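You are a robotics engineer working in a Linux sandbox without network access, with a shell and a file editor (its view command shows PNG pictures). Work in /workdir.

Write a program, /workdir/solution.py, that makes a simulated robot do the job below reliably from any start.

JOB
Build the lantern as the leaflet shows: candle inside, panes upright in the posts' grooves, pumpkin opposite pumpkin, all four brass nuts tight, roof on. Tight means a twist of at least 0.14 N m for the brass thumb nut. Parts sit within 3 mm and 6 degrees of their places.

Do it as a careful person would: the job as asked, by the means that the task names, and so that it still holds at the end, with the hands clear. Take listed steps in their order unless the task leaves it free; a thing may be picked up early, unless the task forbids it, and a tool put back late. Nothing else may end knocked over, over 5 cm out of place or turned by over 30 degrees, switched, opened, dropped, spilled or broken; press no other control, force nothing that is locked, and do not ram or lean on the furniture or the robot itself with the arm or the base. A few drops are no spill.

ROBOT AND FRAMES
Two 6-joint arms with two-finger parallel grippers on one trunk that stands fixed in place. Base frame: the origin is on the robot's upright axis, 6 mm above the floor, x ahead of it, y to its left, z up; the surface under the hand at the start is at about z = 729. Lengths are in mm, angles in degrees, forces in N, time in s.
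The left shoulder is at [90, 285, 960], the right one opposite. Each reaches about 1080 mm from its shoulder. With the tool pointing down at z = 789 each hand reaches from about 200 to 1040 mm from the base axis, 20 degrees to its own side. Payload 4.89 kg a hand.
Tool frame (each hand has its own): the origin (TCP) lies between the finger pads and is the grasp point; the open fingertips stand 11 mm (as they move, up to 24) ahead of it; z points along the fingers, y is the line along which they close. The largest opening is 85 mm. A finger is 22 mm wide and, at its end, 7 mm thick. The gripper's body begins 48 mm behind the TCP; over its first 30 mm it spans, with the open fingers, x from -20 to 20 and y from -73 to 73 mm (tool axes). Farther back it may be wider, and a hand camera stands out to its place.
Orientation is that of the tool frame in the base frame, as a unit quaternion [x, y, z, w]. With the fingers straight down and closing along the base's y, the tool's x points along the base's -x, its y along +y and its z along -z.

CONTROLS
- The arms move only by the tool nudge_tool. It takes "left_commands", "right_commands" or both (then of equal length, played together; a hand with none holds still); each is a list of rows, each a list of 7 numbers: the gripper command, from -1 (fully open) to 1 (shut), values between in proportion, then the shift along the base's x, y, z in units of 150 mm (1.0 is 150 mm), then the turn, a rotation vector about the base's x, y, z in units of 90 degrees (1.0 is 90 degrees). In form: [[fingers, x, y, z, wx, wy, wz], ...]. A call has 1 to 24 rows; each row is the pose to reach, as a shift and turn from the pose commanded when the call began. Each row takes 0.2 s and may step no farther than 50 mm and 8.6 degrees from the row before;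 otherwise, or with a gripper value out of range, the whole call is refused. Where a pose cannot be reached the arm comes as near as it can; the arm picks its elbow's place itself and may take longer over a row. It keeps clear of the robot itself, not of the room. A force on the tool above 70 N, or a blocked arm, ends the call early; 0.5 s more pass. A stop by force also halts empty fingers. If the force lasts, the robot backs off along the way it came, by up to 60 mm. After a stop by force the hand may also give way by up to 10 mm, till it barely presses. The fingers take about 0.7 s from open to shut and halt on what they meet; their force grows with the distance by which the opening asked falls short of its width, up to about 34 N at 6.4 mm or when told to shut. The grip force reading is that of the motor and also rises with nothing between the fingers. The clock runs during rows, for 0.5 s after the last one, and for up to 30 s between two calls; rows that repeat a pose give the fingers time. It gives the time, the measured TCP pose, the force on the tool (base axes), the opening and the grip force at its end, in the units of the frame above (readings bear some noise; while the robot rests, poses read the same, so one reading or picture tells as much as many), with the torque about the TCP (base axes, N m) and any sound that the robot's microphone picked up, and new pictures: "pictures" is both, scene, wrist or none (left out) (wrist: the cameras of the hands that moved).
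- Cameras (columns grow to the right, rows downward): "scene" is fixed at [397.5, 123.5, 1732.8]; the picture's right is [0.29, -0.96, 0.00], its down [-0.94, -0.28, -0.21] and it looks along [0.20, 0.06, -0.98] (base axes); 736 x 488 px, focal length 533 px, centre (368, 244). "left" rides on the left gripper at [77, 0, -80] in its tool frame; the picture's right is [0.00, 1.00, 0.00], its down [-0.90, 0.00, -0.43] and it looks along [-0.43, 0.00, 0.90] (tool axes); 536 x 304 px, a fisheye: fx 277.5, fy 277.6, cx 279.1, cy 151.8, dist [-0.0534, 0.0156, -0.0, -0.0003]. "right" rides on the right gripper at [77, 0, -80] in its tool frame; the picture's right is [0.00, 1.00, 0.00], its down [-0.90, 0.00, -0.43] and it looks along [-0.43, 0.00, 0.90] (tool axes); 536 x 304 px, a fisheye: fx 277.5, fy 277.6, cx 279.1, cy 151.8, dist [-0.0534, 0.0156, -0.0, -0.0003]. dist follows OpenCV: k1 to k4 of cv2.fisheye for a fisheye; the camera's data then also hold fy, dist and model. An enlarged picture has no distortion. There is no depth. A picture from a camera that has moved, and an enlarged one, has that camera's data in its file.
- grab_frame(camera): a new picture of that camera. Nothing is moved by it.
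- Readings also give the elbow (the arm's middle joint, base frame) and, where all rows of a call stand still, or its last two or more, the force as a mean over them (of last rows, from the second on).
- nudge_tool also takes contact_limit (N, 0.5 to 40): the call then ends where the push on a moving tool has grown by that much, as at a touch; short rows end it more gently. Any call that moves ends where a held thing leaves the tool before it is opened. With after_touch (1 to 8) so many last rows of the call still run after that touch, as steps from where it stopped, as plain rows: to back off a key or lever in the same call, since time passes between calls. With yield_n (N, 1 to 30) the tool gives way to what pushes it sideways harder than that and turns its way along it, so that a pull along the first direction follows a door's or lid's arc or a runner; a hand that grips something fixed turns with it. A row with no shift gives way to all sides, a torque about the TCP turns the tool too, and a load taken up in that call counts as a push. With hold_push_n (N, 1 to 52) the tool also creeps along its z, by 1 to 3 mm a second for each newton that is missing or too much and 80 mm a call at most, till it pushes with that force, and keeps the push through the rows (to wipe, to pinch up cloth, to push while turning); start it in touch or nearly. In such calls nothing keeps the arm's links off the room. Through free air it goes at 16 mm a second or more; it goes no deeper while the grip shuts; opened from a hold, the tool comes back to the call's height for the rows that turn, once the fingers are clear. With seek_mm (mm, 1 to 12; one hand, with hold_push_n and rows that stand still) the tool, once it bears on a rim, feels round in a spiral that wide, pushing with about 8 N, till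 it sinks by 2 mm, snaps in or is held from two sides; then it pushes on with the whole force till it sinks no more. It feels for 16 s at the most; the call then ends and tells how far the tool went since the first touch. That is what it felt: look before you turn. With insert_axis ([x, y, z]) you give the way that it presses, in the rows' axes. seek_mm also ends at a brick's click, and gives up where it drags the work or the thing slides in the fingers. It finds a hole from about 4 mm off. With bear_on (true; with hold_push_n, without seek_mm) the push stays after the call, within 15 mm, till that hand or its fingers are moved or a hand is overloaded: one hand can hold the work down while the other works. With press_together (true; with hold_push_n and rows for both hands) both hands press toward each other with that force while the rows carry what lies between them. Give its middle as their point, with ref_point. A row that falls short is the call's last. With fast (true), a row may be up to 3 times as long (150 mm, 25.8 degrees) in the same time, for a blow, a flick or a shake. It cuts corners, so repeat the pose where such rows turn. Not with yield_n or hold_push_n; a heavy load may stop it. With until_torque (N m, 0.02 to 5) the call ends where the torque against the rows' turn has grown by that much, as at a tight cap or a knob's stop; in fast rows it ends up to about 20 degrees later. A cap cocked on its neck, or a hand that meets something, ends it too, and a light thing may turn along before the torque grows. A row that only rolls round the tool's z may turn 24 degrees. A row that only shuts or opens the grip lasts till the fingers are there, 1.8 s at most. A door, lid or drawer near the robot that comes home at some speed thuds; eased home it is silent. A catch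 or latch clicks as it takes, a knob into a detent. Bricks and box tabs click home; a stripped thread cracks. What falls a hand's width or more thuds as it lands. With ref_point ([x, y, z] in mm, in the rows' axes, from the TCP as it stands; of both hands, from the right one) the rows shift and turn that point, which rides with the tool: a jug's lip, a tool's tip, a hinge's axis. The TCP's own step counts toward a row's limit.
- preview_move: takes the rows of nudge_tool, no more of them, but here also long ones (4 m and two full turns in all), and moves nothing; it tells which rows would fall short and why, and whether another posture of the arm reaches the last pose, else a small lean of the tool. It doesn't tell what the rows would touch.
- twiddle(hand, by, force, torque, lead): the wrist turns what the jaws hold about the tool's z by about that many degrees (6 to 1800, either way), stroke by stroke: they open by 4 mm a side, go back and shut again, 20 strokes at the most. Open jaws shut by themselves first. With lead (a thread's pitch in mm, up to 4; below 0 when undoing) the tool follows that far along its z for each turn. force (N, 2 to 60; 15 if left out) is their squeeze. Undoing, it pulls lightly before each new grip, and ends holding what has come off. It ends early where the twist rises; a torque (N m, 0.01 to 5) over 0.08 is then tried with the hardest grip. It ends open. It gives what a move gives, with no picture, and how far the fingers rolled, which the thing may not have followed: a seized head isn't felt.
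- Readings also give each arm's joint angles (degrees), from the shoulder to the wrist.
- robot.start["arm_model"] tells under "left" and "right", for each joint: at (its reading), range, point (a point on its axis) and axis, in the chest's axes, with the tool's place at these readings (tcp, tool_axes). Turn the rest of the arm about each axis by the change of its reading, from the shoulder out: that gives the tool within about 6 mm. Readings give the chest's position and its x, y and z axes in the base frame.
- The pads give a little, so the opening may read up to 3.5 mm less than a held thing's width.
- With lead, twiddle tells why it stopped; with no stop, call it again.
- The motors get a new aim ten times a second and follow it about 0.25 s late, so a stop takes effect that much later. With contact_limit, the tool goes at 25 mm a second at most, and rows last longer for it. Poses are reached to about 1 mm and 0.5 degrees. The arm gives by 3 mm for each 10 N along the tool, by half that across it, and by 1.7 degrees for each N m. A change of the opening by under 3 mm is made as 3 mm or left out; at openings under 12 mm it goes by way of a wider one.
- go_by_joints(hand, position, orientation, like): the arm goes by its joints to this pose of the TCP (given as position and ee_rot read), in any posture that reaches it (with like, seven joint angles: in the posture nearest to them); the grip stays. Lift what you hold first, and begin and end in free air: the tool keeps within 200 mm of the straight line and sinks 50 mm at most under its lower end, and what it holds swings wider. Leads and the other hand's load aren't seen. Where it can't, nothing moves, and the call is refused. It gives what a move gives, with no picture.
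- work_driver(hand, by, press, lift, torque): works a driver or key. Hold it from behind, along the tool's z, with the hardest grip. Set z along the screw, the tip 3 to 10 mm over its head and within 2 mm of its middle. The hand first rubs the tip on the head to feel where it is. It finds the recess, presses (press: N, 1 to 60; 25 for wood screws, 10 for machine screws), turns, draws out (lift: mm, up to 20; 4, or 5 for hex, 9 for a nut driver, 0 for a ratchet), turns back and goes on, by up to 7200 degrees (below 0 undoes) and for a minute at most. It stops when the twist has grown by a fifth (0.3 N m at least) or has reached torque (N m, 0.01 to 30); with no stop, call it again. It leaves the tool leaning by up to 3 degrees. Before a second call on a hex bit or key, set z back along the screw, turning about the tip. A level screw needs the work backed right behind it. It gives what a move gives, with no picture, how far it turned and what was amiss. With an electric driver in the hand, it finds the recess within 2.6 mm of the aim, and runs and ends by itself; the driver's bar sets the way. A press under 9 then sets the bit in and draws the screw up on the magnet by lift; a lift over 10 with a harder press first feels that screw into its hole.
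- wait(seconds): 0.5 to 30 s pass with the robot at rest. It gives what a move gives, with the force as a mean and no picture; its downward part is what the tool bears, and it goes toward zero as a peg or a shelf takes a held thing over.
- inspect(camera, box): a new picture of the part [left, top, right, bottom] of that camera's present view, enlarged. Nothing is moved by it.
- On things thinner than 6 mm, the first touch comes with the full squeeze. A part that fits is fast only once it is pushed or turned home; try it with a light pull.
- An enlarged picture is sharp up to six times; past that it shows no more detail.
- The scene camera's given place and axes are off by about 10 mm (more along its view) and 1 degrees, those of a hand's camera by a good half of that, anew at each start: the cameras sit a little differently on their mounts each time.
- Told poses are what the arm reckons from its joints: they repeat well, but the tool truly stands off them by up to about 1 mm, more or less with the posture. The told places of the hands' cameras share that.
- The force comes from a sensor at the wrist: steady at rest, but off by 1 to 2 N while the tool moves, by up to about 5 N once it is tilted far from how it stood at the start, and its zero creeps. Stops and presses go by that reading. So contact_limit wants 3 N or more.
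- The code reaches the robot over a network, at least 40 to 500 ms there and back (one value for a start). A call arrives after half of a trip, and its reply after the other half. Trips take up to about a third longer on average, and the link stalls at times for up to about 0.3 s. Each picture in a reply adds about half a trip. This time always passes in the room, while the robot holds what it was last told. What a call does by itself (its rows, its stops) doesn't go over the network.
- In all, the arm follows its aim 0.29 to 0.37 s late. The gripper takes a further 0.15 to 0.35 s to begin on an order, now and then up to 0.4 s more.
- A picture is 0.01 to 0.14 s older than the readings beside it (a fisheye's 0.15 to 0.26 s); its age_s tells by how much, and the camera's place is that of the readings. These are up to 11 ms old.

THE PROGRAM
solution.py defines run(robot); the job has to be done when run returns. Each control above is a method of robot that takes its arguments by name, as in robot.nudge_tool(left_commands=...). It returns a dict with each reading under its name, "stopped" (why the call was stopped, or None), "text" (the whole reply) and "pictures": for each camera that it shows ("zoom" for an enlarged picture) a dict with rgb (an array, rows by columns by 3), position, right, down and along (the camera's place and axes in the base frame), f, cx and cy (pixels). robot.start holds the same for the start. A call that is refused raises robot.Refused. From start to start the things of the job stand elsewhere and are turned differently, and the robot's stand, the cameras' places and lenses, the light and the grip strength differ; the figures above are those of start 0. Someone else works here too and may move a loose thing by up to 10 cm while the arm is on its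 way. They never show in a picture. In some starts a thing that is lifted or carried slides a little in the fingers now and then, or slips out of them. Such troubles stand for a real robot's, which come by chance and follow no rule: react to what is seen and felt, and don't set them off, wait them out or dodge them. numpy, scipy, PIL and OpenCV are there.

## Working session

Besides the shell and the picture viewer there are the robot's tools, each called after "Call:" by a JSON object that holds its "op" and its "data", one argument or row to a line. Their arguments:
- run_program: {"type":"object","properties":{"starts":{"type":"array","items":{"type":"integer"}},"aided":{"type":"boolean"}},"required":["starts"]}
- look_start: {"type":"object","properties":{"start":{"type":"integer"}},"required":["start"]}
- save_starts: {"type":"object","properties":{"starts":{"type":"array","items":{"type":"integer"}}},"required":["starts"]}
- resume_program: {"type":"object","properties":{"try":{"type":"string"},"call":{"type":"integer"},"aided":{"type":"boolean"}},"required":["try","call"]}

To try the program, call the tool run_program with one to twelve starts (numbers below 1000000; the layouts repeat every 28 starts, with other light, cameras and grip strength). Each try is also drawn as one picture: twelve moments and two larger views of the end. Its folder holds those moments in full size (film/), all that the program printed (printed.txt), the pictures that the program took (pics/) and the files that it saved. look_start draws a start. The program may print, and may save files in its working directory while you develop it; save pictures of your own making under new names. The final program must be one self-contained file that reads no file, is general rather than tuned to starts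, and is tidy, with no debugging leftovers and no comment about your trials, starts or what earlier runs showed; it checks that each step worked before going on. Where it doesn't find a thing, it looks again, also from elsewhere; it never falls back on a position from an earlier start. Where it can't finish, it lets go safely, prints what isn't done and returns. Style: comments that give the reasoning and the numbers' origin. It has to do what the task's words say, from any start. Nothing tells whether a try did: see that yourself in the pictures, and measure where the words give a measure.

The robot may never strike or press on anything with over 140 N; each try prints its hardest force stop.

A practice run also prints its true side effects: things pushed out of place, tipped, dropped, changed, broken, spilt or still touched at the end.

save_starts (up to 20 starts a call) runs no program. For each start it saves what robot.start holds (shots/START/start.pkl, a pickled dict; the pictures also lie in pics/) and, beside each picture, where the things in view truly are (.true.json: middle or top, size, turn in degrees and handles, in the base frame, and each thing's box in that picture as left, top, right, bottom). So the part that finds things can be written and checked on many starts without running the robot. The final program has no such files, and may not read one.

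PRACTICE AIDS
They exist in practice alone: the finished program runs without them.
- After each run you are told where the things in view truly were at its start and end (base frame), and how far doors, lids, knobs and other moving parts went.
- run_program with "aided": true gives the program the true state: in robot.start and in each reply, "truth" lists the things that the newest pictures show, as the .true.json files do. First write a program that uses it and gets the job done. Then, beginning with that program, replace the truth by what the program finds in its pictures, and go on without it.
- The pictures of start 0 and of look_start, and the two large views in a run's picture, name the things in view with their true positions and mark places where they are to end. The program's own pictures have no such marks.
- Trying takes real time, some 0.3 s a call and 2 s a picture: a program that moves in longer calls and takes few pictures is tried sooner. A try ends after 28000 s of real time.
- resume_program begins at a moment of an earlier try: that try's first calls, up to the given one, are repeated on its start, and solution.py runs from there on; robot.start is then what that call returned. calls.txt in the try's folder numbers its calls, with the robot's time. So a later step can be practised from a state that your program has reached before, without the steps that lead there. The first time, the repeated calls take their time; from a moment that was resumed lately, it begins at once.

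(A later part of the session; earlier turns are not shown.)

```bash
cd /workdir && cat src/30_arm.py src/35_kit.py
```

```text
# ---------------------------------------------------------------- arms

FINGERS_DOWN = turn(y=180)
WIDE_OPEN = 85.0
TOUCH = 4.0  # N; the force reads up to 2 N off while the arm moves
ROW_MM, ROW_DEGREES, ROLL_DEGREES, MAX_ROWS = 45.0, 7.4, 22.6, 24  # just within nudge_tool's limits


def tool_pose(position, yaw, lean=(0, 0, 0)):
    """Fingers down, turned by yaw (0: camera toward the robot), then leant over."""
    return twist([*position, *lean]) @ pose(yaw=yaw) @ FINGERS_DOWN


class Hand:
    """One arm with its gripper and camera."""

    # Link lengths as robot.start["arm_model"] gives them: upper arm, forearm, sideways
    # offset of the wrist, first to second wrist joint, wrist to TCP.
    UPPER, FORE, OFFSET, WRIST, TOOL = 425.0, 392.0, 134.0, 100.0, 242.0
    GIRTH = 62.0  # how far a wrist joint's housing reaches from its centre

    def __init__(self, robot, side, corner):
        self.robot, self.side, self.corner = robot, side, corner
        self.reading = start = robot.start
        first_joint = np.array(start["arm_model"][side]["point"][0])
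        self.shoulder = start["chest position"] + first_joint @ np.array(start["chest axes"])
        self.home = self.aim = self.tool
        self.opening = min(self.width, WIDE_OPEN)
        self.lens = start["pictures"][side]
        self.first_mount = inv(self.tool) @ told_camera(self.lens)
        self.mount_samples = [np.zeros(6)]
        self.mount = self.first_mount  # the camera in the tool frame, as told
        self.mount_error = np.eye(4)   # where it truly sits, seen from there
        self.calibrated = False
        self.load = None               # the shape in the fingers
        self.grip = None               # its place in the tool frame
        self.grasp = None              # how it was meant to be held
        self.source = None             # where it was picked up

    # -- readings

    @property
    def tool(self):
        place = pose(*self.reading[self.side + "_position"])
        place[:3, :3] = Rotation.from_quat(self.reading[self.side + "_ee_rot"]).as_matrix()
        return place

    @property
    def width(self):
        return self.reading[self.side + "_width"]

    @property
    def force(self):
        return np.array(self.reading.get(self.side + "_mean force", self.reading[self.side + "_ft_force"]))

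    @property
    def torque(self):
        return np.array(self.reading[self.side + "_ft_torque"])

    # -- reach

    def heading(self, wrist):
        """Direction of the arm's plane, which passes beside the wrist."""
        x, y = (wrist - self.shoulder)[:2]
        aside = np.arcsin(min(1.0, self.OFFSET / np.hypot(x, y)))
        return np.degrees(np.arctan2(y, x) + np.sign(self.shoulder[1]) * aside)

    def posture(self, place):
        """The centres of the elbow and of the three wrist joints, and the roll joint's angle."""
        along = place[:3, 2]
        third = place[:3, 3] - self.TOOL * along
        across = pose(yaw=self.heading(third))[:3, 1]
        axis = np.cross(along, across)
        axis /= max(norm(axis), 1e-6)
        second = third - self.WRIST * axis
        offset = np.sign(self.shoulder[1]) * self.OFFSET * across
        span = second + offset - self.shoulder
        cosine = (self.UPPER ** 2 + span @ span - self.FORE ** 2) / (2 * self.UPPER * norm(span))
        upper_arm = Rotation.from_rotvec(-np.arccos(min(cosine, 1)) * across).apply(self.UPPER * span / norm(span))
        roll = np.arctan2(np.cross(axis, place[:3, 0]) @ along, -axis @ place[:3, 0])
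        return np.array([self.shoulder - offset + upper_arm, second + offset, second, third]), np.degrees(roll)

    def reaches(self, place, spare=0.0, opening=WIDE_OPEN):
        """The elbow must stay bent, by under 159 degrees, and the roll under its 175. Hand and wrist keep
        off the trunk, leaflet and walls, and the elbow out of the room behind, which no camera sees."""
        (elbow, *wrist), roll = self.posture(place)
        body = Thing(gripper_shape(round(opening)), place)
        return (230 < norm(wrist[0] - self.shoulder) < self.UPPER + self.FORE - 8 - spare and abs(roll) < 165
                and min(place[0, 3], wrist[2][0]) > 290 and elbow[0] > -140
                and self.corner.distance(wrist).min() > self.GIRTH + spare
                and self.corner.distance(body.skin[::2]).min() > spare)

    def clearance(self, place, opening, points):
        """The least distance between these points and the hand or wrist at that place."""
        wrist = self.posture(place)[0][1:]
        near = points[norm(points - apply(place, -70 * UP), axis=1) < 150]
        return min(Thing(gripper_shape(round(opening)), place).distance(near).min(initial=np.inf),
                   norm(points[::8, None] - wrist, axis=2).min(initial=np.inf) - self.GIRTH)

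    def nearest_station(self, place):
        """That pose, drawn toward the middle of the arm's range till it is in reach."""
        middle = self.shoulder[:2] * [1, 0.6] + [480, 0]
        for share in np.arange(0, 1, 0.02):
            station = pose(*share * (middle - place[:2, 3])) @ place
            if self.reaches(station, spare=20):
                break
        return station

    def coordinates(self, place):
        """Position, yaw and lean, with the yaw counted the way that the roll joint can go."""
        axis = np.cross(-UP, place[:3, 2])
        lean = axis / max(norm(axis), 1e-9) * np.degrees(np.arctan2(norm(axis), -place[2, 2]))
        yaw = yaw_of(turn(*-lean) @ place @ inv(FINGERS_DOWN))
        heading = self.heading(place[:3, 3] - self.TOOL * place[:3, 2])
        return np.r_[place[:3, 3], heading + wrap(yaw - heading), lean]

    # -- moving

    def path(self, start, end, step=ROW_MM, step_degrees=ROW_DEGREES):
        first, last = self.coordinates(start), self.coordinates(end)
        change = last - first
        rows = int(np.ceil(max(norm(change[:3]) / step, norm(change[3:]) / step_degrees) - 1e-6))
        stations = (first + change * row / rows for row in range(1, rows + 1))
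        return [tool_pose(at[:3], at[3], at[4:]) for at in stations]

    def play(self, places, **options):
        """Runs through these poses, one a row. Gives the reason if it was stopped."""
        for first in range(0, len(places), MAX_ROWS):
            start, batch = self.aim, places[first:first + MAX_ROWS]
            fingers = 1 - 2 * self.opening / WIDE_OPEN
            rows, previous = [], np.zeros(3)
            for place in batch:
                turned = untwist(place @ inv(start))[3:]
                if norm(turned - previous) > 180:  # past half a turn, keep counting the same way round
                    turned *= 1 - 360 / norm(turned)
                rows.append(np.r_[fingers, (place - start)[:3, 3] / 150, turned / 90].tolist())
                previous = turned
            try:
                self.reading = self.robot.nudge_tool(**{self.side + "_commands": rows}, **options)
            except self.robot.Refused as refusal:
                raise Setback(f"a move was refused: {refusal}") from None
            self.aim = batch[-1]
            off = untwist(inv(self.aim) @ self.tool)
            if self.reading["stopped"] or norm(off[:3]) > 8 or norm(off[3:]) > 4:
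                self.aim = self.halted_on([start, *batch])
                return self.reading["stopped"] or "the arm fell short"
        return None

    def halted_on(self, places):
        """After a stop, the robot aims at that point of the rows' line which the tool has got to."""
        line, here = np.array([self.coordinates(place) for place in places]), self.coordinates(self.tool)
        steps = np.diff(line, axis=0)
        shares = ((here - line[:-1]) * steps).sum(axis=1) / ((steps ** 2).sum(axis=1) + 1e-9)
        at = min(line[:-1] + shares.clip(0, 1)[:, None] * steps, key=lambda point: norm(point - here))
        return tool_pose(at[:3], at[3], at[4:]) if norm(at - here) < 2 else self.tool

    def go(self, *places, step=ROW_MM, step_degrees=ROW_DEGREES, rest=0):
        """Moves through free air; rest rows at the end let the arm come to a stand."""
        rows = []
        for start, end in zip((self.aim, *places), places):
            rows += self.path(start, end, step, step_degrees)
        stopped = self.play(rows + rest * [places[-1]])
        if stopped:
            raise Setback(f"the {self.side} hand did not arrive: {stopped}")

    def feel(self, place):
        """Moves slowly; tells whether it touched something on the way."""
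        return bool(self.play(self.path(self.aim, place, step=10), contact_limit=TOUCH))

    def settle(self, target, point, tolerance=0.35):
        """Brings a point of the tool onto its aim.

        The arm lands up to 1 mm and half a degree off, but reads where it is. It leaves out or
        overdoes moves as small as that, so each correction goes by a short detour.
        """
        self.go(target, step=15, rest=1)
        pivot = pose(*apply(target, point))
        for _ in range(3):
            miss = untwist(inv(pivot) @ self.tool @ inv(target) @ pivot)
            askew = norm(miss[3:]) > tolerance
            if norm(miss[:2]) < tolerance and not askew:
                break
            miss[3:] *= askew
            self.aim = pivot @ twist(0.65 * miss) @ inv(pivot) @ self.aim  # the rest is the reading's noise
            wiggle = pose(*point / 2) @ turn(x=1.2 * askew, z=1.2 * askew) @ pose(*-point / 2)
            self.go(raised(target, 1.5) @ wiggle, target, rest=1)

    def set_fingers(self, opening):
        self.opening = opening
        self.play(3 * [self.aim])  # the gripper may begin up to 0.75 s late

    # -- looking

    def view(self, picture):
        # Both readings are rounded; their mean relation is good to a few hundredths.
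        self.mount_samples.append(untwist(inv(self.tool @ self.first_mount) @ told_camera(picture)))
        self.mount = self.first_mount @ twist(np.median(self.mount_samples, axis=0))
        return View(picture, self)

    def wide_view(self):
        return self.view(self.robot.grab_frame(camera=self.side)["pictures"][self.side])

    def close_view(self, points, margin=8.0):
        """An enlarged picture of these points, with a margin in mm round them."""
        local = apply(inv(self.tool @ self.mount @ self.mount_error), points)
        pixels = fisheye_pixels(self.lens, local)
        scale = self.lens["f"] / norm(local, axis=1).mean()
        # At least 80 mm across: any closer, the bevels on the edges show as edges of their own.
        extra = max(margin * scale, (80 * scale - np.ptp(pixels, axis=0).max()) / 2)
        size = np.array(self.lens["rgb"].shape[1::-1])
        low = np.clip(pixels.min(axis=0) - extra, 0, size - 40)
        high = np.clip(pixels.max(axis=0) + extra, low + 40, size)
        box = [int(side) for side in (*low, *high)]
        return self.view(self.robot.inspect(camera=self.side, box=box)["pictures"]["zoom"])


# ---------------------------------------------------------------- the kit

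# The leaflet's steps, each with its parts' seats on the base.
STEPS = {
    CANDLE: [pose(z=DECK)],
    POST: [quarter @ pose(*RODS[2], SOCKET_FLOOR) for quarter in QUARTERS],
    PUMPKIN: [quarter @ pose(0, RODS[2, 1], DECK) for quarter in QUARTERS[0::2]],
    LEAF: [quarter @ pose(0, RODS[2, 1], DECK) for quarter in QUARTERS[1::2]],
    FRAME: [pose(z=POST_TOP)],
    NUT: [quarter @ pose(*RODS[2], FRAME_TOP) for quarter in QUARTERS],
    ROOF: [pose(z=FRAME_TOP - SPIGOT)],
}

# The heights over its seat at which a part meets an edge on its way in.
CATCHES = {
    CANDLE: [RING_TOP - DECK],
    POST: [edge - SOCKET_FLOOR for edge in (ROD_TOP, SHANK_TOP, DECK)],
    **{pane: [POST_TOP - DECK] for pane in PANES},
    FRAME: [edge - POST_TOP for edge in (ROD_TOP, SHANK_TOP)],
    NUT: [ROD_TOP - FRAME_TOP],
    ROOF: [SPIGOT],
}

PITCH = 0.8         # M5
THREAD_START = 4.8  # a nut drops over the rod's tip and meets the thread this far over its seat
TIGHT = 0.14        # N m, as the job asks


def tipped(shape, tilt, spin=0):
    """The shape turned by spin and then tipped toward x, touching the table, its middle over the origin."""
    place = turn(y=tilt) @ turn(z=spin)
    return pose(*-apply(place, shape.middle)[:2], -apply(place, shape.corners)[:, 2].min()) @ place


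NUT_FACETS = [*itertools.product((58, 88, 128, 145), (0, 22.5)), (180, 0)]  # tilt and spin

# The ways in which a thing can rest: as it is laid out, and once it has fallen. Those that
# wide pictures can tell apart come with the colours of their sections at some heights.
RESTS = {
    BASE: [(pose(), [("walnut", 15)])],
    RACK: [(pose(), [("pine", 18), ("vivid", 18)])],
    CANDLE: [(pose(), [("cream", 36), ("amber", 51)]), (tipped(CANDLE, 90), [("cream", 28)])],
    POST: [(pose(), [("pine", 45), ("pine", 80)]), (tipped(POST, 90), [("pine", 14)]), (tipped(POST, 90, 180), [])],
    **{pane: [(pose(z=RACK_FLOOR), [(pane.colour, 82)]), (tipped(pane, 90, 90), [(pane.colour, 3)]), (pose(), [])]
       for pane in PANES},
    FRAME: [(pose(), [("walnut", 7)])],
    NUT: [(pose(), [("brass", 10)])] + [(tipped(NUT, *way), []) for way in NUT_FACETS],
    ROOF: [(pose(), [("black", 7.5)])],
}


class Grasp:
    """A place of the tool in a part's frame.

    With the part in that attitude, the pads close on a point of it and reach depth below that;
    the hand faces yaw and leans about the line along which they close.
    """

    def __init__(self, attitude, width, point, depth, yaw, lean):
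        self.width, self.opening = width, width + 11.0
        dip = 11.0 * abs(np.sin(np.radians(lean)))  # of a leaning pad's lower corner
        tips = pose(*apply(attitude, point) + (dip - depth) * UP, yaw) @ turn(y=180 + lean)
        self.place = inv(attitude) @ tips @ pose(z=-fingertip(width))
        self.straight = lean == 0 and tilt_of(attitude) == 0
        self.risk = max(0, 6 - depth) / 2


def standing_grasps(width, points, depths, yaws):
    return [Grasp(pose(), width, *way) for way in itertools.product(points, depths, yaws, (0, -15, 15, -30, 30))]


BAR = (FRAME_WIDTH + FRAME_WINDOW) / 4
GRASPS = {
    CANDLE: standing_grasps(38.0, [(0, 0, 25)], [9], range(0, 360, 15)),
    POST: standing_grasps(20.0, [(0, 0, 74)], [16], range(0, 360, 90)),
    **{pane: standing_grasps(PANE_THICKNESS, [(0, 0, 74)], [18, 3, -5], (0, 180)) for pane in PANES},
    # The frame is wider than the jaws open, so one finger goes into its window.
    FRAME: (standing_grasps(29.5, [(0, -BAR, 10), (0, BAR, 10)], [8.2], (0, 180))
            + standing_grasps(29.5, [(-BAR, 0, 10), (BAR, 0, 10)], [8.2], (90, 270))),
    NUT: standing_grasps(19.6, [(0, 0, 9.5)], [6], range(0, 360, 45)),
    ROOF: standing_grasps(17.0, [(0, 0, 33.5)], [9], range(0, 360, 15)),
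}


class Fallen:
    """How a part that has fallen over is gripped across its axis and stood up.

    sides are the spins that bring two faces between the pads, stations the places on its axis,
    stands the tilts at which it may be let go. One grip turns it by a right angle at the most,
    but a squat part tips onto its foot by itself.
    """

    def __init__(self, width, sides, stations, depths, stands):
        self.width, self.sides, self.depths, self.stands = width, sides, depths, stands
        self.points = [station * UP for station in stations]

    def spin(self, thing):
        return min(self.sides, key=lambda spin: (thing.place @ turn(z=-spin))[2, 0])

    def grasps(self, thing):
        attitude = turn(y=tilt_of(thing.place)) @ turn(z=self.spin(thing))
        ways = itertools.product(self.points, self.depths, (0, 180), (0, -20, 20, -35, 35, 45, -45, 54, -54))
        return [Grasp(attitude, self.width, *way) for way in ways]


FALLEN = {
    CANDLE: Fallen(38.0, range(0, 360, 2), [25], [13], (0, 12)),
    POST: Fallen(20.0, range(0, 360, 90), [29, 61], [8.5], (0, 180)),  # it is the same either way up
    **{pane: Fallen(PANE_WIDTH, (90, 270), [13, 73], [12, 1.7], (0,)) for pane in PANES},  # by its edges
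    NUT: Fallen(19.6, range(0, 360, 2), [9.3], [8, 6], (0, 18)),
    ROOF: Fallen(60.0, range(0, 360, 90), [7.5], [6], (0, 35)),
}


def equivalents(shape, place):
    return [place @ turn(z=angle) for angle in range(0, 360, shape.period or 15)]


def fit_rests(view, thing, table, span, doubt, blockers):
    """A part's fits, as (quality, place), for those ways of resting that suit the height of its hint."""
    shape, fits = thing.shape, []
    rests = [Thing(shape, pose(*thing.middle[:2], table) @ rest) for rest, _ in RESTS[shape]]
    misfits = np.array([abs(rest.middle[2] - thing.middle[2]) for rest in rests])
    for rest in itertools.compress(rests, misfits < misfits.min() + 4.5):
        quality, place = recognise(view, rest, span, all_turns(shape, None if rest.upright else 360), doubt, blockers)
        fits.append((quality, tilted_like(rest.place, place)))
    return fits


def fit_anyhow(views, thing, table, blockers):
    """The best fit of a part that may as well lean on something as rest on the table."""
    rested = [place for view in views for _, place in fit_rests(view, thing, table, 14, ON_TABLE, blockers)]
    fits = []
    for places, doubt, bonus in ((rested, ON_TABLE, 0.06), (rested + search_askew(views, thing, blockers), ASKEW, 0)):
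        for place in places:
            for _ in range(3):
                quality, place = fit(views, Thing(thing.shape, place), doubt, blockers)
            if colour_share(views, Thing(thing.shape, place), blockers) > 0.35:
                fits.append((quality + bonus, place))
    return best([(0.0, thing.place), *fits])
```

```bash
cd /workdir && cat dev/build.sh; echo ----; cat dev/rec.py; echo ----; cat dev/hooks.py; echo ---; cat tmp/full.py; echo ---; cat tmp/guides.py; python tmp/guides.py 25 roof
```

```text
#!/bin/bash
# usage: build.sh [extra files]  -> solution.py ; lib.py is the plain library
cd /workdir; cat src/*.py > dev/lib.py; cat src/*.py "$@" > solution.py; python3 -m py_compile solution.py
----

import pickle as _pickle, sys as _sys
class Rec:
    """dev only: records each call and reply"""
    def __init__(s,robot,keep_rgb=False):
        s._r=robot; s.start=robot.start; s.Refused=robot.Refused; s._f=open('log.pkl','wb'); s.n=0; s.keep=keep_rgb; s.tag=None
        s._dump('start',{},robot.start)
    def _dump(s,name,kw,r):
        import cv2
        r=dict(r); pics={}
        for c,p in (r.get('pictures') or {}).items():
            p=dict(p); p['rgb']=cv2.imencode('.png',p['rgb'])[1]; pics[c]=p
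        r['pictures']=pics
        _pickle.dump((s.n,name,kw,r,s.tag),s._f); s._f.flush()
    def __getattr__(s,name):
        fn=getattr(s._r,name)
        def call(**kw):
            r=fn(**kw); s.n+=1; s.last=r; s._dump(name,kw,r); return r
        return call
----

np.set_printoptions(precision=2,suppress=True,linewidth=200,formatter={'float':lambda x:f'{x:.2f}'})
SHAPES={s.name:s for s in (BASE,POST,PUMPKIN,LEAF,CANDLE,FRAME,ROOF,NUT,RACK)}
import builtins as _b
_notes=open('notes.txt','w'); _short=[]
def _note(self,*a):
    _b.print(self.robot.n,*[f'{x:.2f}' if isinstance(x,(float,np.floating)) else x for x in a],file=_notes,flush=True)
Job.note=_note
def print(*a):
    _b.print('!!',*a,file=_notes,flush=True); _b.print(*[str(x)[:150] for x in a])
def _checkpoint(job):
    if not job.loose: return
    st=dict(table=job.table,corner=job.corner.place,loose=[(t.shape.name,t.place) for t in job.loose],lantern=job.lantern.place,built=[(s.name,p) for s,p in job.built],
        seats={s.name:v for s,v in job.open_seats.items()},hand=job.hand.side,
        hands={h.side:{k:v for k,v in h.__dict__.items() if k not in('robot','load','corner','grasp')} for h in(job.left,job.right)},
        views=[(dict(v.picture,rgb=cv2.imencode('.png',v.picture['rgb'])[1]),v.hand.side) for v in job.chart.views] if getattr(job,'_saved',None) is not job.chart else job._savedn)
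    if isinstance(st['views'],list): job._saved,job._savedn=job.chart,job.robot.n
    for h in st['hands'].values(): h.pop('lens'); h['reading']={k:v for k,v in h['reading'].items() if k!='pictures'}
    with open('states.pkl','ab') as f: _pickle.dump((job.robot.n,st),f)
    job.note('checkpoint')
Job.checkpoint=_checkpoint
def resumed_job(robot,run,call):
    """a Job as it was at that checkpoint of an earlier try"""
    robot.start=_pickle.load(open(f'/workdir/runs/{run}/log.pkl','rb'))[3]
    for p in robot.start['pictures'].values(): p['rgb']=cv2.imdecode(p['rgb'],1)
    job=Job(Rec(robot)); S={}
    with open(f'/workdir/runs/{run}/states.pkl','rb') as f:
        while f.peek(1): n,s=_pickle.load(f); S[n]=s
    st=S[call]; job.table=st['table']; job.loose=[Thing(SHAPES[n],p) for n,p in st['loose']]; job.built=[(SHAPES[n],p) for n,p in st['built']]
    job.lantern=Thing(Shape('lantern',period=90),st['lantern'])
    job.built=[(BASE,pose())]+[b for b in job.built if b[0] is not BASE]
    for part in job.built: job.lantern.shape.include(*part)
    job.open_seats={SHAPES[n]:v for n,v in st['seats'].items()}; job.hand=getattr(job,st['hand'])
    for side,d in st['hands'].items(): getattr(job,side).__dict__.update(d)
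    V=st['views'] if isinstance(st['views'],list) else S[st['views']]['views']
    V=[View(dict(p,rgb=cv2.imdecode(p['rgb'],1)),getattr(job,side)) for p,side in V]
    for v in V: v.opening=85
    job.chart=TableMap(V,job.table); job.find_leaflet(); job.rack=[t for t in job.loose if t.shape is RACK][0]
    return job
_recognise=recognise
def recognise(view,thing,*a,**k):
    q,p=_recognise(view,thing,*a,**k)
    with open('fits.pkl','ab') as f: _pickle.dump((view.hand.robot.n,thing.shape.name,thing.place,p,q,view.hand.mount_error),f)
    return q,p
---
def run(robot):
    Job(Rec(robot)).build()
---
import glob,sys,numpy as np,collections
np.set_printoptions(precision=1,suppress=True,linewidth=200)
R=collections.defaultdict(list)
for fn in sorted(glob.glob('runs/*/notes.txt')):
    if int(fn[5:8])<int(sys.argv[1]): continue
    cur=None; e=None
    for l in open(fn):
        w=l.replace('[',' ').replace(']',' ').split()
        if len(w)<2: continue
        if '?' in l and w[1]!='lantern?': cur=w[1].strip('?'); e=None
        if w[1]=='load': ld=np.array(w[2:9],float)
        if w[1]=='guides':
            g=np.array(w[2:],float).reshape(-1,2); e=dict(id=fn[6:8]+'/'+fn[14:-10]+'/'+w[0],g=g.mean(0) if len(g) else np.zeros(2),t=[],ld=ld); R[cur].append(e)
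        if w[1]=='lowered' and e: e['t'].append(np.array(w[4:7],float))
for k,v in R.items():
    n=[len(e['t']) for e in v if e['t']]; print(k,len(n),'tries',np.bincount(n)[1:],'guide rms',np.sqrt(np.mean([e['g']**2 for e in v],0)).round(2))
for k in sys.argv[2:]:
    for e in R[k]:
        if e['t']: print(e['id'],'g',e['g'],'ld',e['ld'][:3],len(e['t']),'in at' if e['t'][-1][2]<3 else 'FAIL',e['t'][-1][:2]+e['g'])
candle 18 tries [18] guide rms [0. 0.]
post 85 tries [47 12  6  8  3  4  0  2  1  1  1] guide rms [0. 0.]
pumpkin 49 tries [37  0  0  0  0  2  0  1  0  6  0  0  3] guide rms [0.2 0.2]
leaf 36 tries [33  0  0  0  0  1  0  0  0  0  0  0  0  0  0  0  0  1  0  0  1] guide rms [0.2 0.2]
frame 35 tries [18  1  0  0  0  0  1  0  0  9  1  0  5] guide rms [0. 0.]
nut 79 tries [76  3] guide rms [0.5 0.4]
roof 25 tries [20  2  0  0  1  1  0  1] guide rms [0.4 0.4]
25/68/2253 g [-0. -0.] ld [-0.   0.3 -0. ] 1 in at [0.2 0.2]
25/69/3086 g [0. 0.] ld [-0.   0.2 -0. ] 1 in at [-0.1  0.3]
25/69/3213 g [0. 0.] ld [-0.1  0.1 -0. ] 1 in at [-0.5 -0.3]
25/69/3270 g [0. 0.] ld [-0.5  0.1  0. ] 1 in at [0.1 0.2]
25/70/1546 g [0. 0.] ld [ 0.1  0.3 -0. ] 1 in at [ 0.3 -0.1]
25/71/1920 g [0.  0.1] ld [ 0.1  0.2 -0. ] 1 in at [0.3 0. ]
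25/72/1789 g [0.  0.1] ld [ 0.  -0.1  3.5] 1 in at [ 0.1 -0.2]
25/73/1340 g [ 0.1 -0. ] ld [ 0.3 -0.1 -0. ] 1 in at [-0.1  0.2]
26/74/1585 g [0. 0.] ld [ 0.   0.2 -0.4] 1 in at [ 0.  -0.3]
26/75/1323 g [ 0.  -0.2] ld [-0.   0.1 -0. ] 1 in at [ 0.  -0.5]
26/76/1205 g [ 0.1 -0.1] ld [-0.1 -0.   0. ] 1 in at [0.5 0. ]
26/77/1771 g [ 0.  -0.3] ld [0.1 0.1 0. ] 1 in at [-0.  -0.1]
27/78/553 g [ 0.4 -0.1] ld [-0.1 -0.1 -0. ] 1 in at [0.8 0. ]
27/79/654 g [-1.3 -0.3] ld [ 0.1 -0.  -0. ] 5 in at [ 0.1 -0.6]
27/81/674 g [-0.1  0.2] ld [ 0.   0.1 -0.7] 1 in at [-0.4  0.6]
27/82/721 g [1.  0.4] ld [-0.3 -0.1 -0. ] 1 in at [1.6 0.5]
27/83/608 g [-0.1 -0. ] ld [ 0.   0.2 -0. ] 2 in at [0.2 0.1]
27/84/662 g [-0. -0.] ld [-0.1  0.1 -0. ] 1 in at [-0.1 -0.1]
27/85/809 g [-0.1  0.1] ld [ 0.  -0.1  0. ] 1 in at [-0.2 -0.3]
27/86/675 g [ 0.5 -0.5] ld [-0.2 -0.  -0. ] 1 in at [-0.1 -0.6]
27/87/808 g [-0.4 -1.2] ld [ 0.1 -0.6 -0. ] 6 FAIL [ 0.2 -1.7]
27/87/845 g [-0.3 -1.1] ld [ 0.5 -0.2 -0. ] 8 FAIL [-0.4 -1.4]
27/87/893 g [0. 0.] ld [ 0.2 -0.   0. ] 1 in at [-0.  -0.2]
27/88/583 g [0. 0.] ld [-0.  -0.3 -0. ] 1 in at [0.2 0.3]
27/89/596 g [0.  0.1] ld [ 0.1  0.3 -0. ] 2 in at [0.1 0. ]
```

```bash
cd /workdir && cat dev/sub.py; awk '$1>=225 && $1<=300' runs/027_start85/notes.txt | head -80
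```

```text
def sub(f,a,b,n=1):
    import glob
    f=glob.glob(f'/workdir/src/*{f}*')[0] if '/' not in f else f
    s=open(f).read(); assert a in s,(f,a); open(f,'w').write(s.replace(a,b,n))
def between(f,a,b,new):
    import glob
    f=glob.glob(f'/workdir/src/*{f}*')[0] if '/' not in f else f
    s=open(f).read(); i=s.index(a); j=s.index(b,i+1) if b else len(s); open(f,'w').write(s[:i]+new+s[j:])
228   lowered [-0.40 0.10] [-0.18 0.00] -0.32 [-0.23 0.13 0.14]
232   lantern 0.72 [-0.21 0.20 -0.02]
233   sits 0.87 0.83 [0.76 -0.16 -0.41 -0.02 -0.26 -0.22] 446.90
233 checkpoint
235 post? 0.82 0.74 [487.55 408.32 728.06 -0.00 -0.00 -108.77] 0.00
235   cost 0.63
238   again 0.95 [-0.29 -0.41 0.08 -0.03 0.03 0.12]
241   gripped 20.00 [-0.06 0.03 -0.01 -0.26 0.09 -0.06] [0.03 -0.52 -0.34]
242   low [25.28 -225.15] [25.28 -225.15] [166.96 -299.09]
246   load [-0.10 -0.03 -0.00 -0.34 0.00 -0.56] 0.77 0.88 [0.32 0.05 -0.43 -0.16 -0.58 -1.00] 20.00
246   foot 0.95 [0.43 -0.00 -0.00]
247   lantern 0.72 [-0.22 -0.32 0.19]
247   guides
253   slide 0.71 -0.38
253   lowered [0.00 0.00] [0.35 -0.37] 2.47 [-0.09 -0.18 -0.03]
253   socket 0.84 [0.17 -0.77]
260   slide 0.71 -0.40
260   lowered [-0.40 0.30] [-0.54 0.98] 2.77 [-0.01 -0.10 0.01]
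260   socket 0.83 [-0.14 -0.05]
266   slide 0.71 -0.35
266   lowered [-0.20 0.20] [-0.60 -0.07] 2.57 [-0.01 -0.10 0.10]
266   socket 0.89 [-0.03 0.49]
273   slide 0.72 -0.39
273   lowered [0.00 -0.10] [-0.27 -0.75] 2.57 [-0.01 -0.10 0.05]
273   socket 0.87 [0.00 -0.02]
279   slide 0.73 -0.43
279   lowered [0.00 0.00] [-0.07 0.17] 2.57 [-0.01 -0.10 0.06]
279   socket 0.84 [-0.02 -0.07]
286   slide 0.72 -0.50
286   lowered [0.40 -0.20] [-0.25 -0.56] 2.57 [-0.01 -0.10 0.17]
286   socket 0.87 [-0.20 -0.03]
293   slide 0.74 -0.58
293   lowered [0.60 0.10] [0.05 -0.13] 2.47 [-0.01 -0.10 0.10]
293   socket 0.85 [-0.02 -0.39]
300   slide 0.75 -0.62
300   lowered [0.70 0.80] [0.36 0.76] 2.67 [-0.01 -0.10 0.08]
300   socket 0.83 [0.12 0.09]
```

```bash
cd /workdir && awk '$1>=160 && $1<=250' runs/027_start86/notes.txt | head -70; echo; awk '$1>=330 && $1<=420' runs/027_start82/notes.txt | head -50; echo;  awk '$1>=70 && $1<=115' runs/027_start85/notes.txt | head -50
```

```text
162   lowered [0.00 0.00] [-0.36 -0.16] 0.04 [0.01 -0.05 -0.09]
166   lantern 0.73 [0.31 -0.31 0.05]
167   sits 0.92 0.82 [-0.64 -0.67 -0.25 -0.13 -0.01 -0.19] 258.90
167 checkpoint
169 post? 0.88 0.93 [658.94 553.82 744.08 -0.00 -0.00 -152.20] 0.00
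169   cost 0.10
172   again 0.90 [0.00 -0.53 0.21 0.01 -0.03 0.28]
175   gripped 20.00 [0.05 0.05 -0.07 -0.10 0.01 0.16] [0.15 -0.06 0.25]
176   low [44.31 -296.67] [13.52 -314.92] [-94.31 -378.85]
180   load [-0.07 0.22 0.00 -0.12 -0.00 -1.41] 0.52 0.79 [0.73 0.06 -2.21 -0.19 -1.76 -1.20] 20.00
180   foot 1.00 [0.01 0.00 -0.00]
181   lantern 0.70 [-0.50 0.57 0.21]
181   guides
184   slide 0.78 -0.04
184   lowered [0.00 0.00] [-0.39 -0.28] 68.66 [0.15 0.06 0.02]
188   slide 0.70 -0.07
188   lowered [-0.20 -0.10] [0.11 0.02] 2.46 [0.15 0.06 0.02]
188   socket 0.93 [0.13 1.33]
192   slide 0.72 -0.08
192   lowered [0.00 0.00] [-0.01 0.09] 2.26 [0.15 0.06 -0.29]
192   socket 0.93 [-0.21 1.18]
199   slide 0.69 -0.11
199   lowered [-0.70 -1.60] [-0.90 -1.89] 2.46 [0.17 0.05 -0.04]
199   socket 0.93 [-1.09 -0.73]
203   slide 0.69 -0.10
203   lowered [0.00 0.00] [0.19 -0.06] 2.36 [0.16 0.05 -0.12]
203   socket 0.92 [0.15 1.06]
209   slide 0.72 -0.13
209   lowered [1.00 -1.70] [0.94 -2.01] 2.26 [0.17 0.05 0.02]
209   socket 0.94 [0.19 -0.40]
214   slide 0.70 -0.18
214   lowered [1.20 -1.60] [1.44 -1.48] 2.16 [-0.10 0.07 -0.31]
214   socket 0.94 [0.15 -0.19]
219   slide 0.69 -0.16
219   lowered [0.00 0.00] [0.09 0.12] 2.36 [-0.10 0.07 -0.19]
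219   socket 0.91 [-0.04 1.26]
223   slide 0.70 -0.18
223   lowered [-0.80 -1.60] [-0.52 -1.07] 2.35 [-0.04 -0.04 -0.23]
223   socket 0.90 [-0.35 -0.21]
229   slide 0.71 -0.21
229   lowered [1.00 -1.70] [1.03 -1.76] 2.25 [-0.04 -0.04 0.13]
229   socket 0.95 [0.08 -0.21]
236   slide 0.69 -0.21
236   lowered [-0.70 -1.60] [-0.93 -1.63] 2.26 [0.12 0.16 -0.05]
236   socket 0.91 [-1.05 -0.41]
240   load [-0.18 -0.02 0.01 0.08 0.00 -0.20] 0.76 0.82 [0.64 -0.01 -0.01 -0.02 -0.44 -0.18] 20.00
240   foot 0.99 [0.60 -0.00 -0.02]
241   lantern 0.69 [-0.19 0.04 0.30]
241   guides
247   slide 0.72 -0.47
247   lowered [0.00 0.00] [0.47 0.09] 95.35 [0.21 0.15 0.19]

341 checkpoint
341   strays 0.07 [664.35 201.45 884.18] 0.13 [743.00 231.13 884.18]
343 frame? 0.94 0.94 [489.88 14.10 736.45 0.00 0.00 32.35] 0.00
343   cost 0.13
346   again 0.96 [0.52 -0.78 0.48 -0.00 0.00 0.03]
349   gripped 29.70 [-0.15 0.27 0.38 0.15 -0.08 -0.22] [-0.37 0.36 0.80]
353   load [0.17 -0.15 0.01 -0.01 0.00 -0.08] 0.99 0.95 [0.04 -0.05 -0.14 -0.14 0.02 -0.04] 29.70
353   foot 0.99 [-0.01 0.05 0.00]
354   lantern 0.79 [0.06 -0.29 -0.00]
354   guides
360   slide 0.90 0.11
360   lowered [0.00 0.00] [-0.22 0.33] 3.54 [-0.15 -0.28 0.03]
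367   slide 0.68 -0.99
367   lowered [-0.20 0.60] [-0.01 0.76] 5.97 [-0.21 -0.03 0.03]
374   slide 0.66 0.14
374   lowered [-0.40 -0.10] [-0.06 -0.25] 5.36 [0.23 -0.13 0.03]
379   slide 0.67 0.14
379   lowered [-0.80 0.40] [-0.56 0.45] 5.46 [0.23 -0.13 0.03]
385   slide 0.70 0.01
385   lowered [0.60 0.30] [1.04 -0.35] 5.56 [0.23 -0.13 0.03]
392   slide 0.72 0.09
392   lowered [-0.90 -0.10] [-0.36 -0.13] 4.80 [0.18 -0.35 0.03]
398   lowered [0.60 0.40] [0.38 1.16] 1.77 [0.21 -0.72 0.03]
402   lantern 0.71 [-0.23 0.16 -0.02]
403   sits 0.94 0.93 [0.99 0.48 0.49 -0.04 0.01 -0.18] 673.40
403 checkpoint
405 nut? 0.83 0.86 [747.84 -84.22 736.33 0.00 0.00 26.30] 0.00
405   cost 0.04
408   again 0.87 [0.03 -0.06 0.28 0.00 0.00 0.02]
411   gripped 19.50 [-0.08 -0.25 0.20 -0.02 -0.11 0.16] [-0.62 0.27 1.09]
412   low [-20.34 95.04] [-20.34 95.04] [-132.50 203.56]
416   load [0.10 -0.21 0.00 -0.10 0.00 -0.18] 0.93 0.88 [0.02 0.03 -0.07 0.25 0.06 0.07] 19.50
416   foot 0.00 [0.00 0.00 0.00]
417   lantern 0.62 [0.97 0.44 -0.14]
417   guides [-0.49 -0.92]

77 leaflet 0.51 [790.10 92.02 728.24 0.00 0.00 0.00]
77 checkpoint
79 candle? 0.46 0.24 [546.82 439.49 747.25 74.17 65.99 -74.17] 90.00
85   anyhow 0.00 [534.10 404.02 728.24 0.00 0.00 0.00] 0.00
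110 checkpoint
110   strays 0.31 [605.83 144.65 860.24] 0.48 [745.94 309.23 876.24]
112 candle? 0.46 0.00 [617.44 165.67 747.23 69.30 69.27 -69.30] 90.00
114 candle? 0.34 0.00 [760.31 317.45 747.24 69.33 69.25 -69.33] 90.00
```

```bash
cd /workdir && cat tmp/stands.py; python tmp/stands.py | tail -60; ls shots/108 shots/108/pics 2>/dev/null; ls runs/027_start80 runs/027_start80/film
```

```text
import sys; sys.path.insert(0,'dev')
from util import *
def info(s):
    st=pickle.load(open(f'shots/{s}/start.pkl','rb')); T={}
    for c in ['scene','left','right']:
        for t in json.load(open(f'shots/{s}/pics/000_{c}.true.json'))['things']: T[t['name']]=t
    b=T.get('lantern base',dict(centre=[0,0,0],yaw=0))
    return np.r_[b['centre'][:2],b['yaw']],np.r_[st['left_position'],st['right_position']]
n=0
for s in sorted(int(d.split('/')[1]) for d in glob.glob('shots/*')):
    if s<28: continue
    n+=1; a,h=info(s); b,h0=info(s%28)
    if abs(a-b).max()>3 or '-a' in sys.argv: print(s,s%28,a.round(),b.round(),h.round(),h0.round())
print(n)
80 24 [  443. -1047.    -5.] [749. 478.  85.] [ 560.   -2. 1074.  207. -918. 1034.] [ 385.  521. 1086.  560.   27. 1049.]
108 24 [  443. -1047.    -5.] [749. 478.  85.] [ 473.  -38. 1003.  207. -919. 1008.] [ 385.  521. 1086.  560.   27. 1049.]
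136 24 [  443. -1047.    -5.] [749. 478.  85.] [ 467.  -84.  990.  206. -926. 1055.] [ 385.  521. 1086.  560.   27. 1049.]
276 24 [  443. -1047.    -5.] [749. 478.  85.] [ 556.  -70. 1074.  207. -920. 1028.] [ 385.  521. 1086.  560.   27. 1049.]
100
shots/108:
pics
start.pkl

shots/108/pics:
000_left.json
000_left.png
000_left.true.json
000_right.json
000_right.png
000_right.true.json
000_scene.json
000_scene.png
000_scene.true.json
runs/027_start80:
calls.txt
film
film.png
log.pkl
notes.txt
pics
printed.txt
solution.py

runs/027_start80/film:
00_0s.png
01_5s.png
02_10s.png
03_16s.png
04_21s.png
05_26s.png
06_40s.png
07_45s.png
08_50s.png
09_56s.png
10_62s.png
11_66s.png
```

```bash
cd /workdir && cat src/20_view.py
```

```text
# ---------------------------------------------------------------- pictures

# Ranges of hue, saturation and brightness, with the grey table taken as white.
COLOURS = {
    "walnut": ((8, 30), (0.15, 0.62), (0.2, 1.0)),
    "pine": ((29, 43), (0.22, 0.68), (0.35, 2.0)),
    "orange": ((10, 30), (0.6, 1.0), (0.3, 2.0)),
    "green": ((62, 102), (0.22, 0.9), (0.15, 1.1)),
    "brass": ((38, 54), (0.5, 1.0), (0.35, 2.0)),
    "cream": ((28, 65), (0.065, 0.28), (0.7, 2.0)),
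    "amber": ((25, 52), (0.3, 1.0), (0.3, 2.0)),
    "vivid": ((8, 110), (0.24, 1.0), (0.15, 2.0)),
    "grey": ((0, 360), (0.0, 0.12), (0.55, 1.3)),
    "black": ((0, 360), (0.0, 0.22), (0.05, 0.58)),
}
EDGE_DIRECTIONS = 12


def fisheye_pixels(lens, local):
    """OpenCV's fisheye model, for points in the camera's frame."""
    off_axis = np.maximum(np.hypot(local[..., 0], local[..., 1]), 1e-9)
    angle = np.minimum(np.arctan2(off_axis, local[..., 2]), 1.6)
    bent = angle * (1 + sum(k * angle ** (2 * i + 2) for i, k in enumerate(lens["dist"])))
    return local[..., :2] * (bent / off_axis)[..., None] * [lens["f"], lens["fy"]] + [lens["cx"], lens["cy"]]


def told_camera(picture):
    place = np.eye(4)
    place[:3, :3] = Rotation.from_matrix(np.c_[picture["right"], picture["down"], picture["along"]]).as_matrix()
    place[:3, 3] = picture["position"]
    return place


def sample(image, pixels):
    pixels = np.asarray(pixels, np.float32)
    return cv2.remap(image, pixels[..., 0], pixels[..., 1], cv2.INTER_LINEAR, borderMode=cv2.BORDER_REPLICATE)


class View:
    """One picture of a hand's camera, wide or enlarged."""

    def __init__(self, picture, hand):
        self.picture, self.hand = picture, hand
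        self.told = told_camera(picture)
        self.opening, self.load, self.grip = round(hand.width), hand.load, hand.grip

    @property
    def camera(self):
        return self.told @ self.hand.mount_error

    @property
    def tool(self):
        return self.told @ inv(self.hand.mount)

    @property
    def gripper(self):
        return Thing(gripper_shape(self.opening), self.tool)

    @property
    def held(self):
        return [Thing(self.load, self.tool @ self.grip)] if self.load else []

    def pixels(self, points, camera=None):
        local = apply(inv(self.camera if camera is None else camera), points)
        if "dist" in self.picture:
            return fisheye_pixels(self.picture, local)
        centre = [self.picture["cx"], self.picture["cy"]]
        return local[..., :2] / np.maximum(local[..., 2:], 1.0) * self.picture["f"] + centre

    def inside(self, pixels, margin=4):
        rows, columns = self.picture["rgb"].shape[:2]
        return np.all((pixels >= margin) & (pixels < [columns - margin, rows - margin]), axis=-1)

    def scale(self, point):
        """Pixels per mm at that point."""
        return self.picture["f"] / norm(point - self.camera[:3, 3])

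    def hsv(self):
        """Colours relative to the table's grey, which takes out the camera's cast and gain."""
        rgb = self.picture["rgb"].astype(np.float32)
        some = rgb[::4, ::4].reshape(-1, 3)
        red, green, blue = some.T
        grey = ((some.min(axis=1) > 90) & (np.ptp(some, axis=1) < 0.27 * some.max(axis=1))
                & (2 * green - red - blue < 0.12 * green))  # not the green table next door
        white = np.median(some[grey], axis=0) if grey.any() else some.mean(axis=0)
        return cv2.cvtColor(cv2.GaussianBlur(rgb / white, (0, 0), 0.8), cv2.COLOR_RGB2HSV)

    def surroundings(self):
        """The usual brightness round each pixel, over about 20 degrees of the view."""
        levels = (100 * self.hsv[..., 2]).clip(0, 255).astype(np.uint8)
        return cv2.medianBlur(levels, min(int(self.picture["f"] / 6), 127) * 2 + 1) / 100

    def coloured(self, colour):
        if colour == "print":
            return (self.hsv[..., 2] < 0.86 * self.surroundings).astype(np.float32)
        low, high = np.transpose(COLOURS[colour])
        burnt = self.picture["rgb"][..., :1] > 250  # with the red clipped, the hue reads yellower
        mask = np.all((self.hsv >= low) & (self.hsv <= high + burnt * [12, 0, 0]), axis=2)
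        if colour == "cream":  # in bright light it loses its hue, but outshines the table round it
            mask |= (self.hsv[..., 1] < 0.2) & (self.hsv[..., 2] > 1.1 * np.maximum(self.surroundings, 1.0))
        return mask.astype(np.float32)

    def covered_by(self, things):
        """1 within the outlines of these things, else 0."""
        mask = np.zeros(self.picture["rgb"].shape[:2], np.float32)
        for thing in things:
            for solid in thing.shape.solids[:7 if thing.shape.name == "hand" else None]:  # the rest is behind the camera
                outline = self.pixels(apply(thing.place, solid.corners)).clip(-2000, 2000)
                cv2.fillConvexPoly(mask, cv2.convexHull(outline.astype(np.int32)), 1.0)
        return mask

    def unblocked(self):
        """1 where the picture shows the room, 0 on the fingers, their load and the black border."""
        mask = (1 - self.covered_by([self.gripper, *self.held])) * (self.picture["rgb"].max(axis=2) > 6)
        return cv2.erode(mask, np.ones((15, 15)))

    def lab(self):
        lab = cv2.cvtColor(self.picture["rgb"].astype(np.float32) / 255, cv2.COLOR_RGB2Lab)
        return cv2.GaussianBlur(lab, (0, 0), 0.9)

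    def grain(self):
        """The slope that noise alone gives; most of any picture is plain surface."""
        return max(0.12, float(np.median(norm(self.lab[::3, 2:] - self.lab[::3, :-2], axis=2))) / 2)

    def edge_maps(self):
        """For each direction, from 0 to 1, how clearly an edge runs across it."""
        down, right = np.gradient(self.lab, axis=(0, 1))
        xx, xy, yy = (cv2.blur((a * b).sum(axis=2), (3, 3))
                      for a, b in ((right, right), (right, down), (down, down)))
        slope = np.sqrt(np.maximum(xx + yy, 1e-9))
        clear = np.maximum(slope - 2 * self.grain, 0)
        clear /= clear + 1.5
        maps = []
        for angle in np.arange(EDGE_DIRECTIONS) * 2 * np.pi / EDGE_DIRECTIONS:
            agreement = ((xx - yy) * np.cos(angle) + 2 * xy * np.sin(angle)) / slope ** 2
            maps.append((clear * np.maximum(agreement, 0) ** 3).astype(np.float32))
        return maps

    def visible_edges(self, thing, blockers=()):
        """The thing's edge points and tangents (in its own frame) that this picture shows."""
        eye = self.camera[:3, 3]
        points, tangents = thing.shape.edges(apply(inv(thing.place), eye))
        placed = apply(thing.place, points)
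        shown = self.inside(self.pixels(placed))
        for blocker in (thing, self.gripper, *blockers):
            shown &= ~blocker.hides(placed, eye)
        return points[shown], tangents[shown]

    def outline(self, place, points, tangents):
        """Pixels of edge points, and the edges' normals there."""
        pixels = self.pixels(apply(place, points))
        along = self.pixels(apply(place, points + 0.1 * tangents)) - pixels
        return pixels, along[:, ::-1] * [-1, 1] / (norm(along, axis=1, keepdims=True) + 1e-9)

    def nearest_edges(self, pixels, normals, reach):
        """Offsets along the normals to the likeliest edge within reach, and trust from 0 to 1."""
        offsets = np.arange(-reach - 2, reach + 3)
        across = pixels[:, None] + offsets[:, None] * normals[:, None]
        along = (normals[:, ::-1] * [-1, 1])[:, None]
        profile = sum(sample(self.lab, across + shift * along) for shift in (-2, 0, 2)) / 3
        slope = norm(profile[:, 2:] - profile[:, :-2], axis=2) / 2
        before, at, after = slope[:, :-2], slope[:, 1:-1], slope[:, 2:]
        peaks = at * ((at >= before) & (at > after))
        peak = (np.sqrt(peaks) * np.exp(-0.7 * (offsets[2:-2] / reach) ** 2)).argmax(axis=1)
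        index = np.arange(len(pixels)), peak
        bend = np.minimum(before[index] - 2 * at[index] + after[index], -1e-6)
        found = peak - reach + np.clip(0.5 * (before[index] - after[index]) / bend, -0.5, 0.5)
        return found, np.clip((peaks[index] - 2 * self.grain) / 1.5, 0, 1)
```

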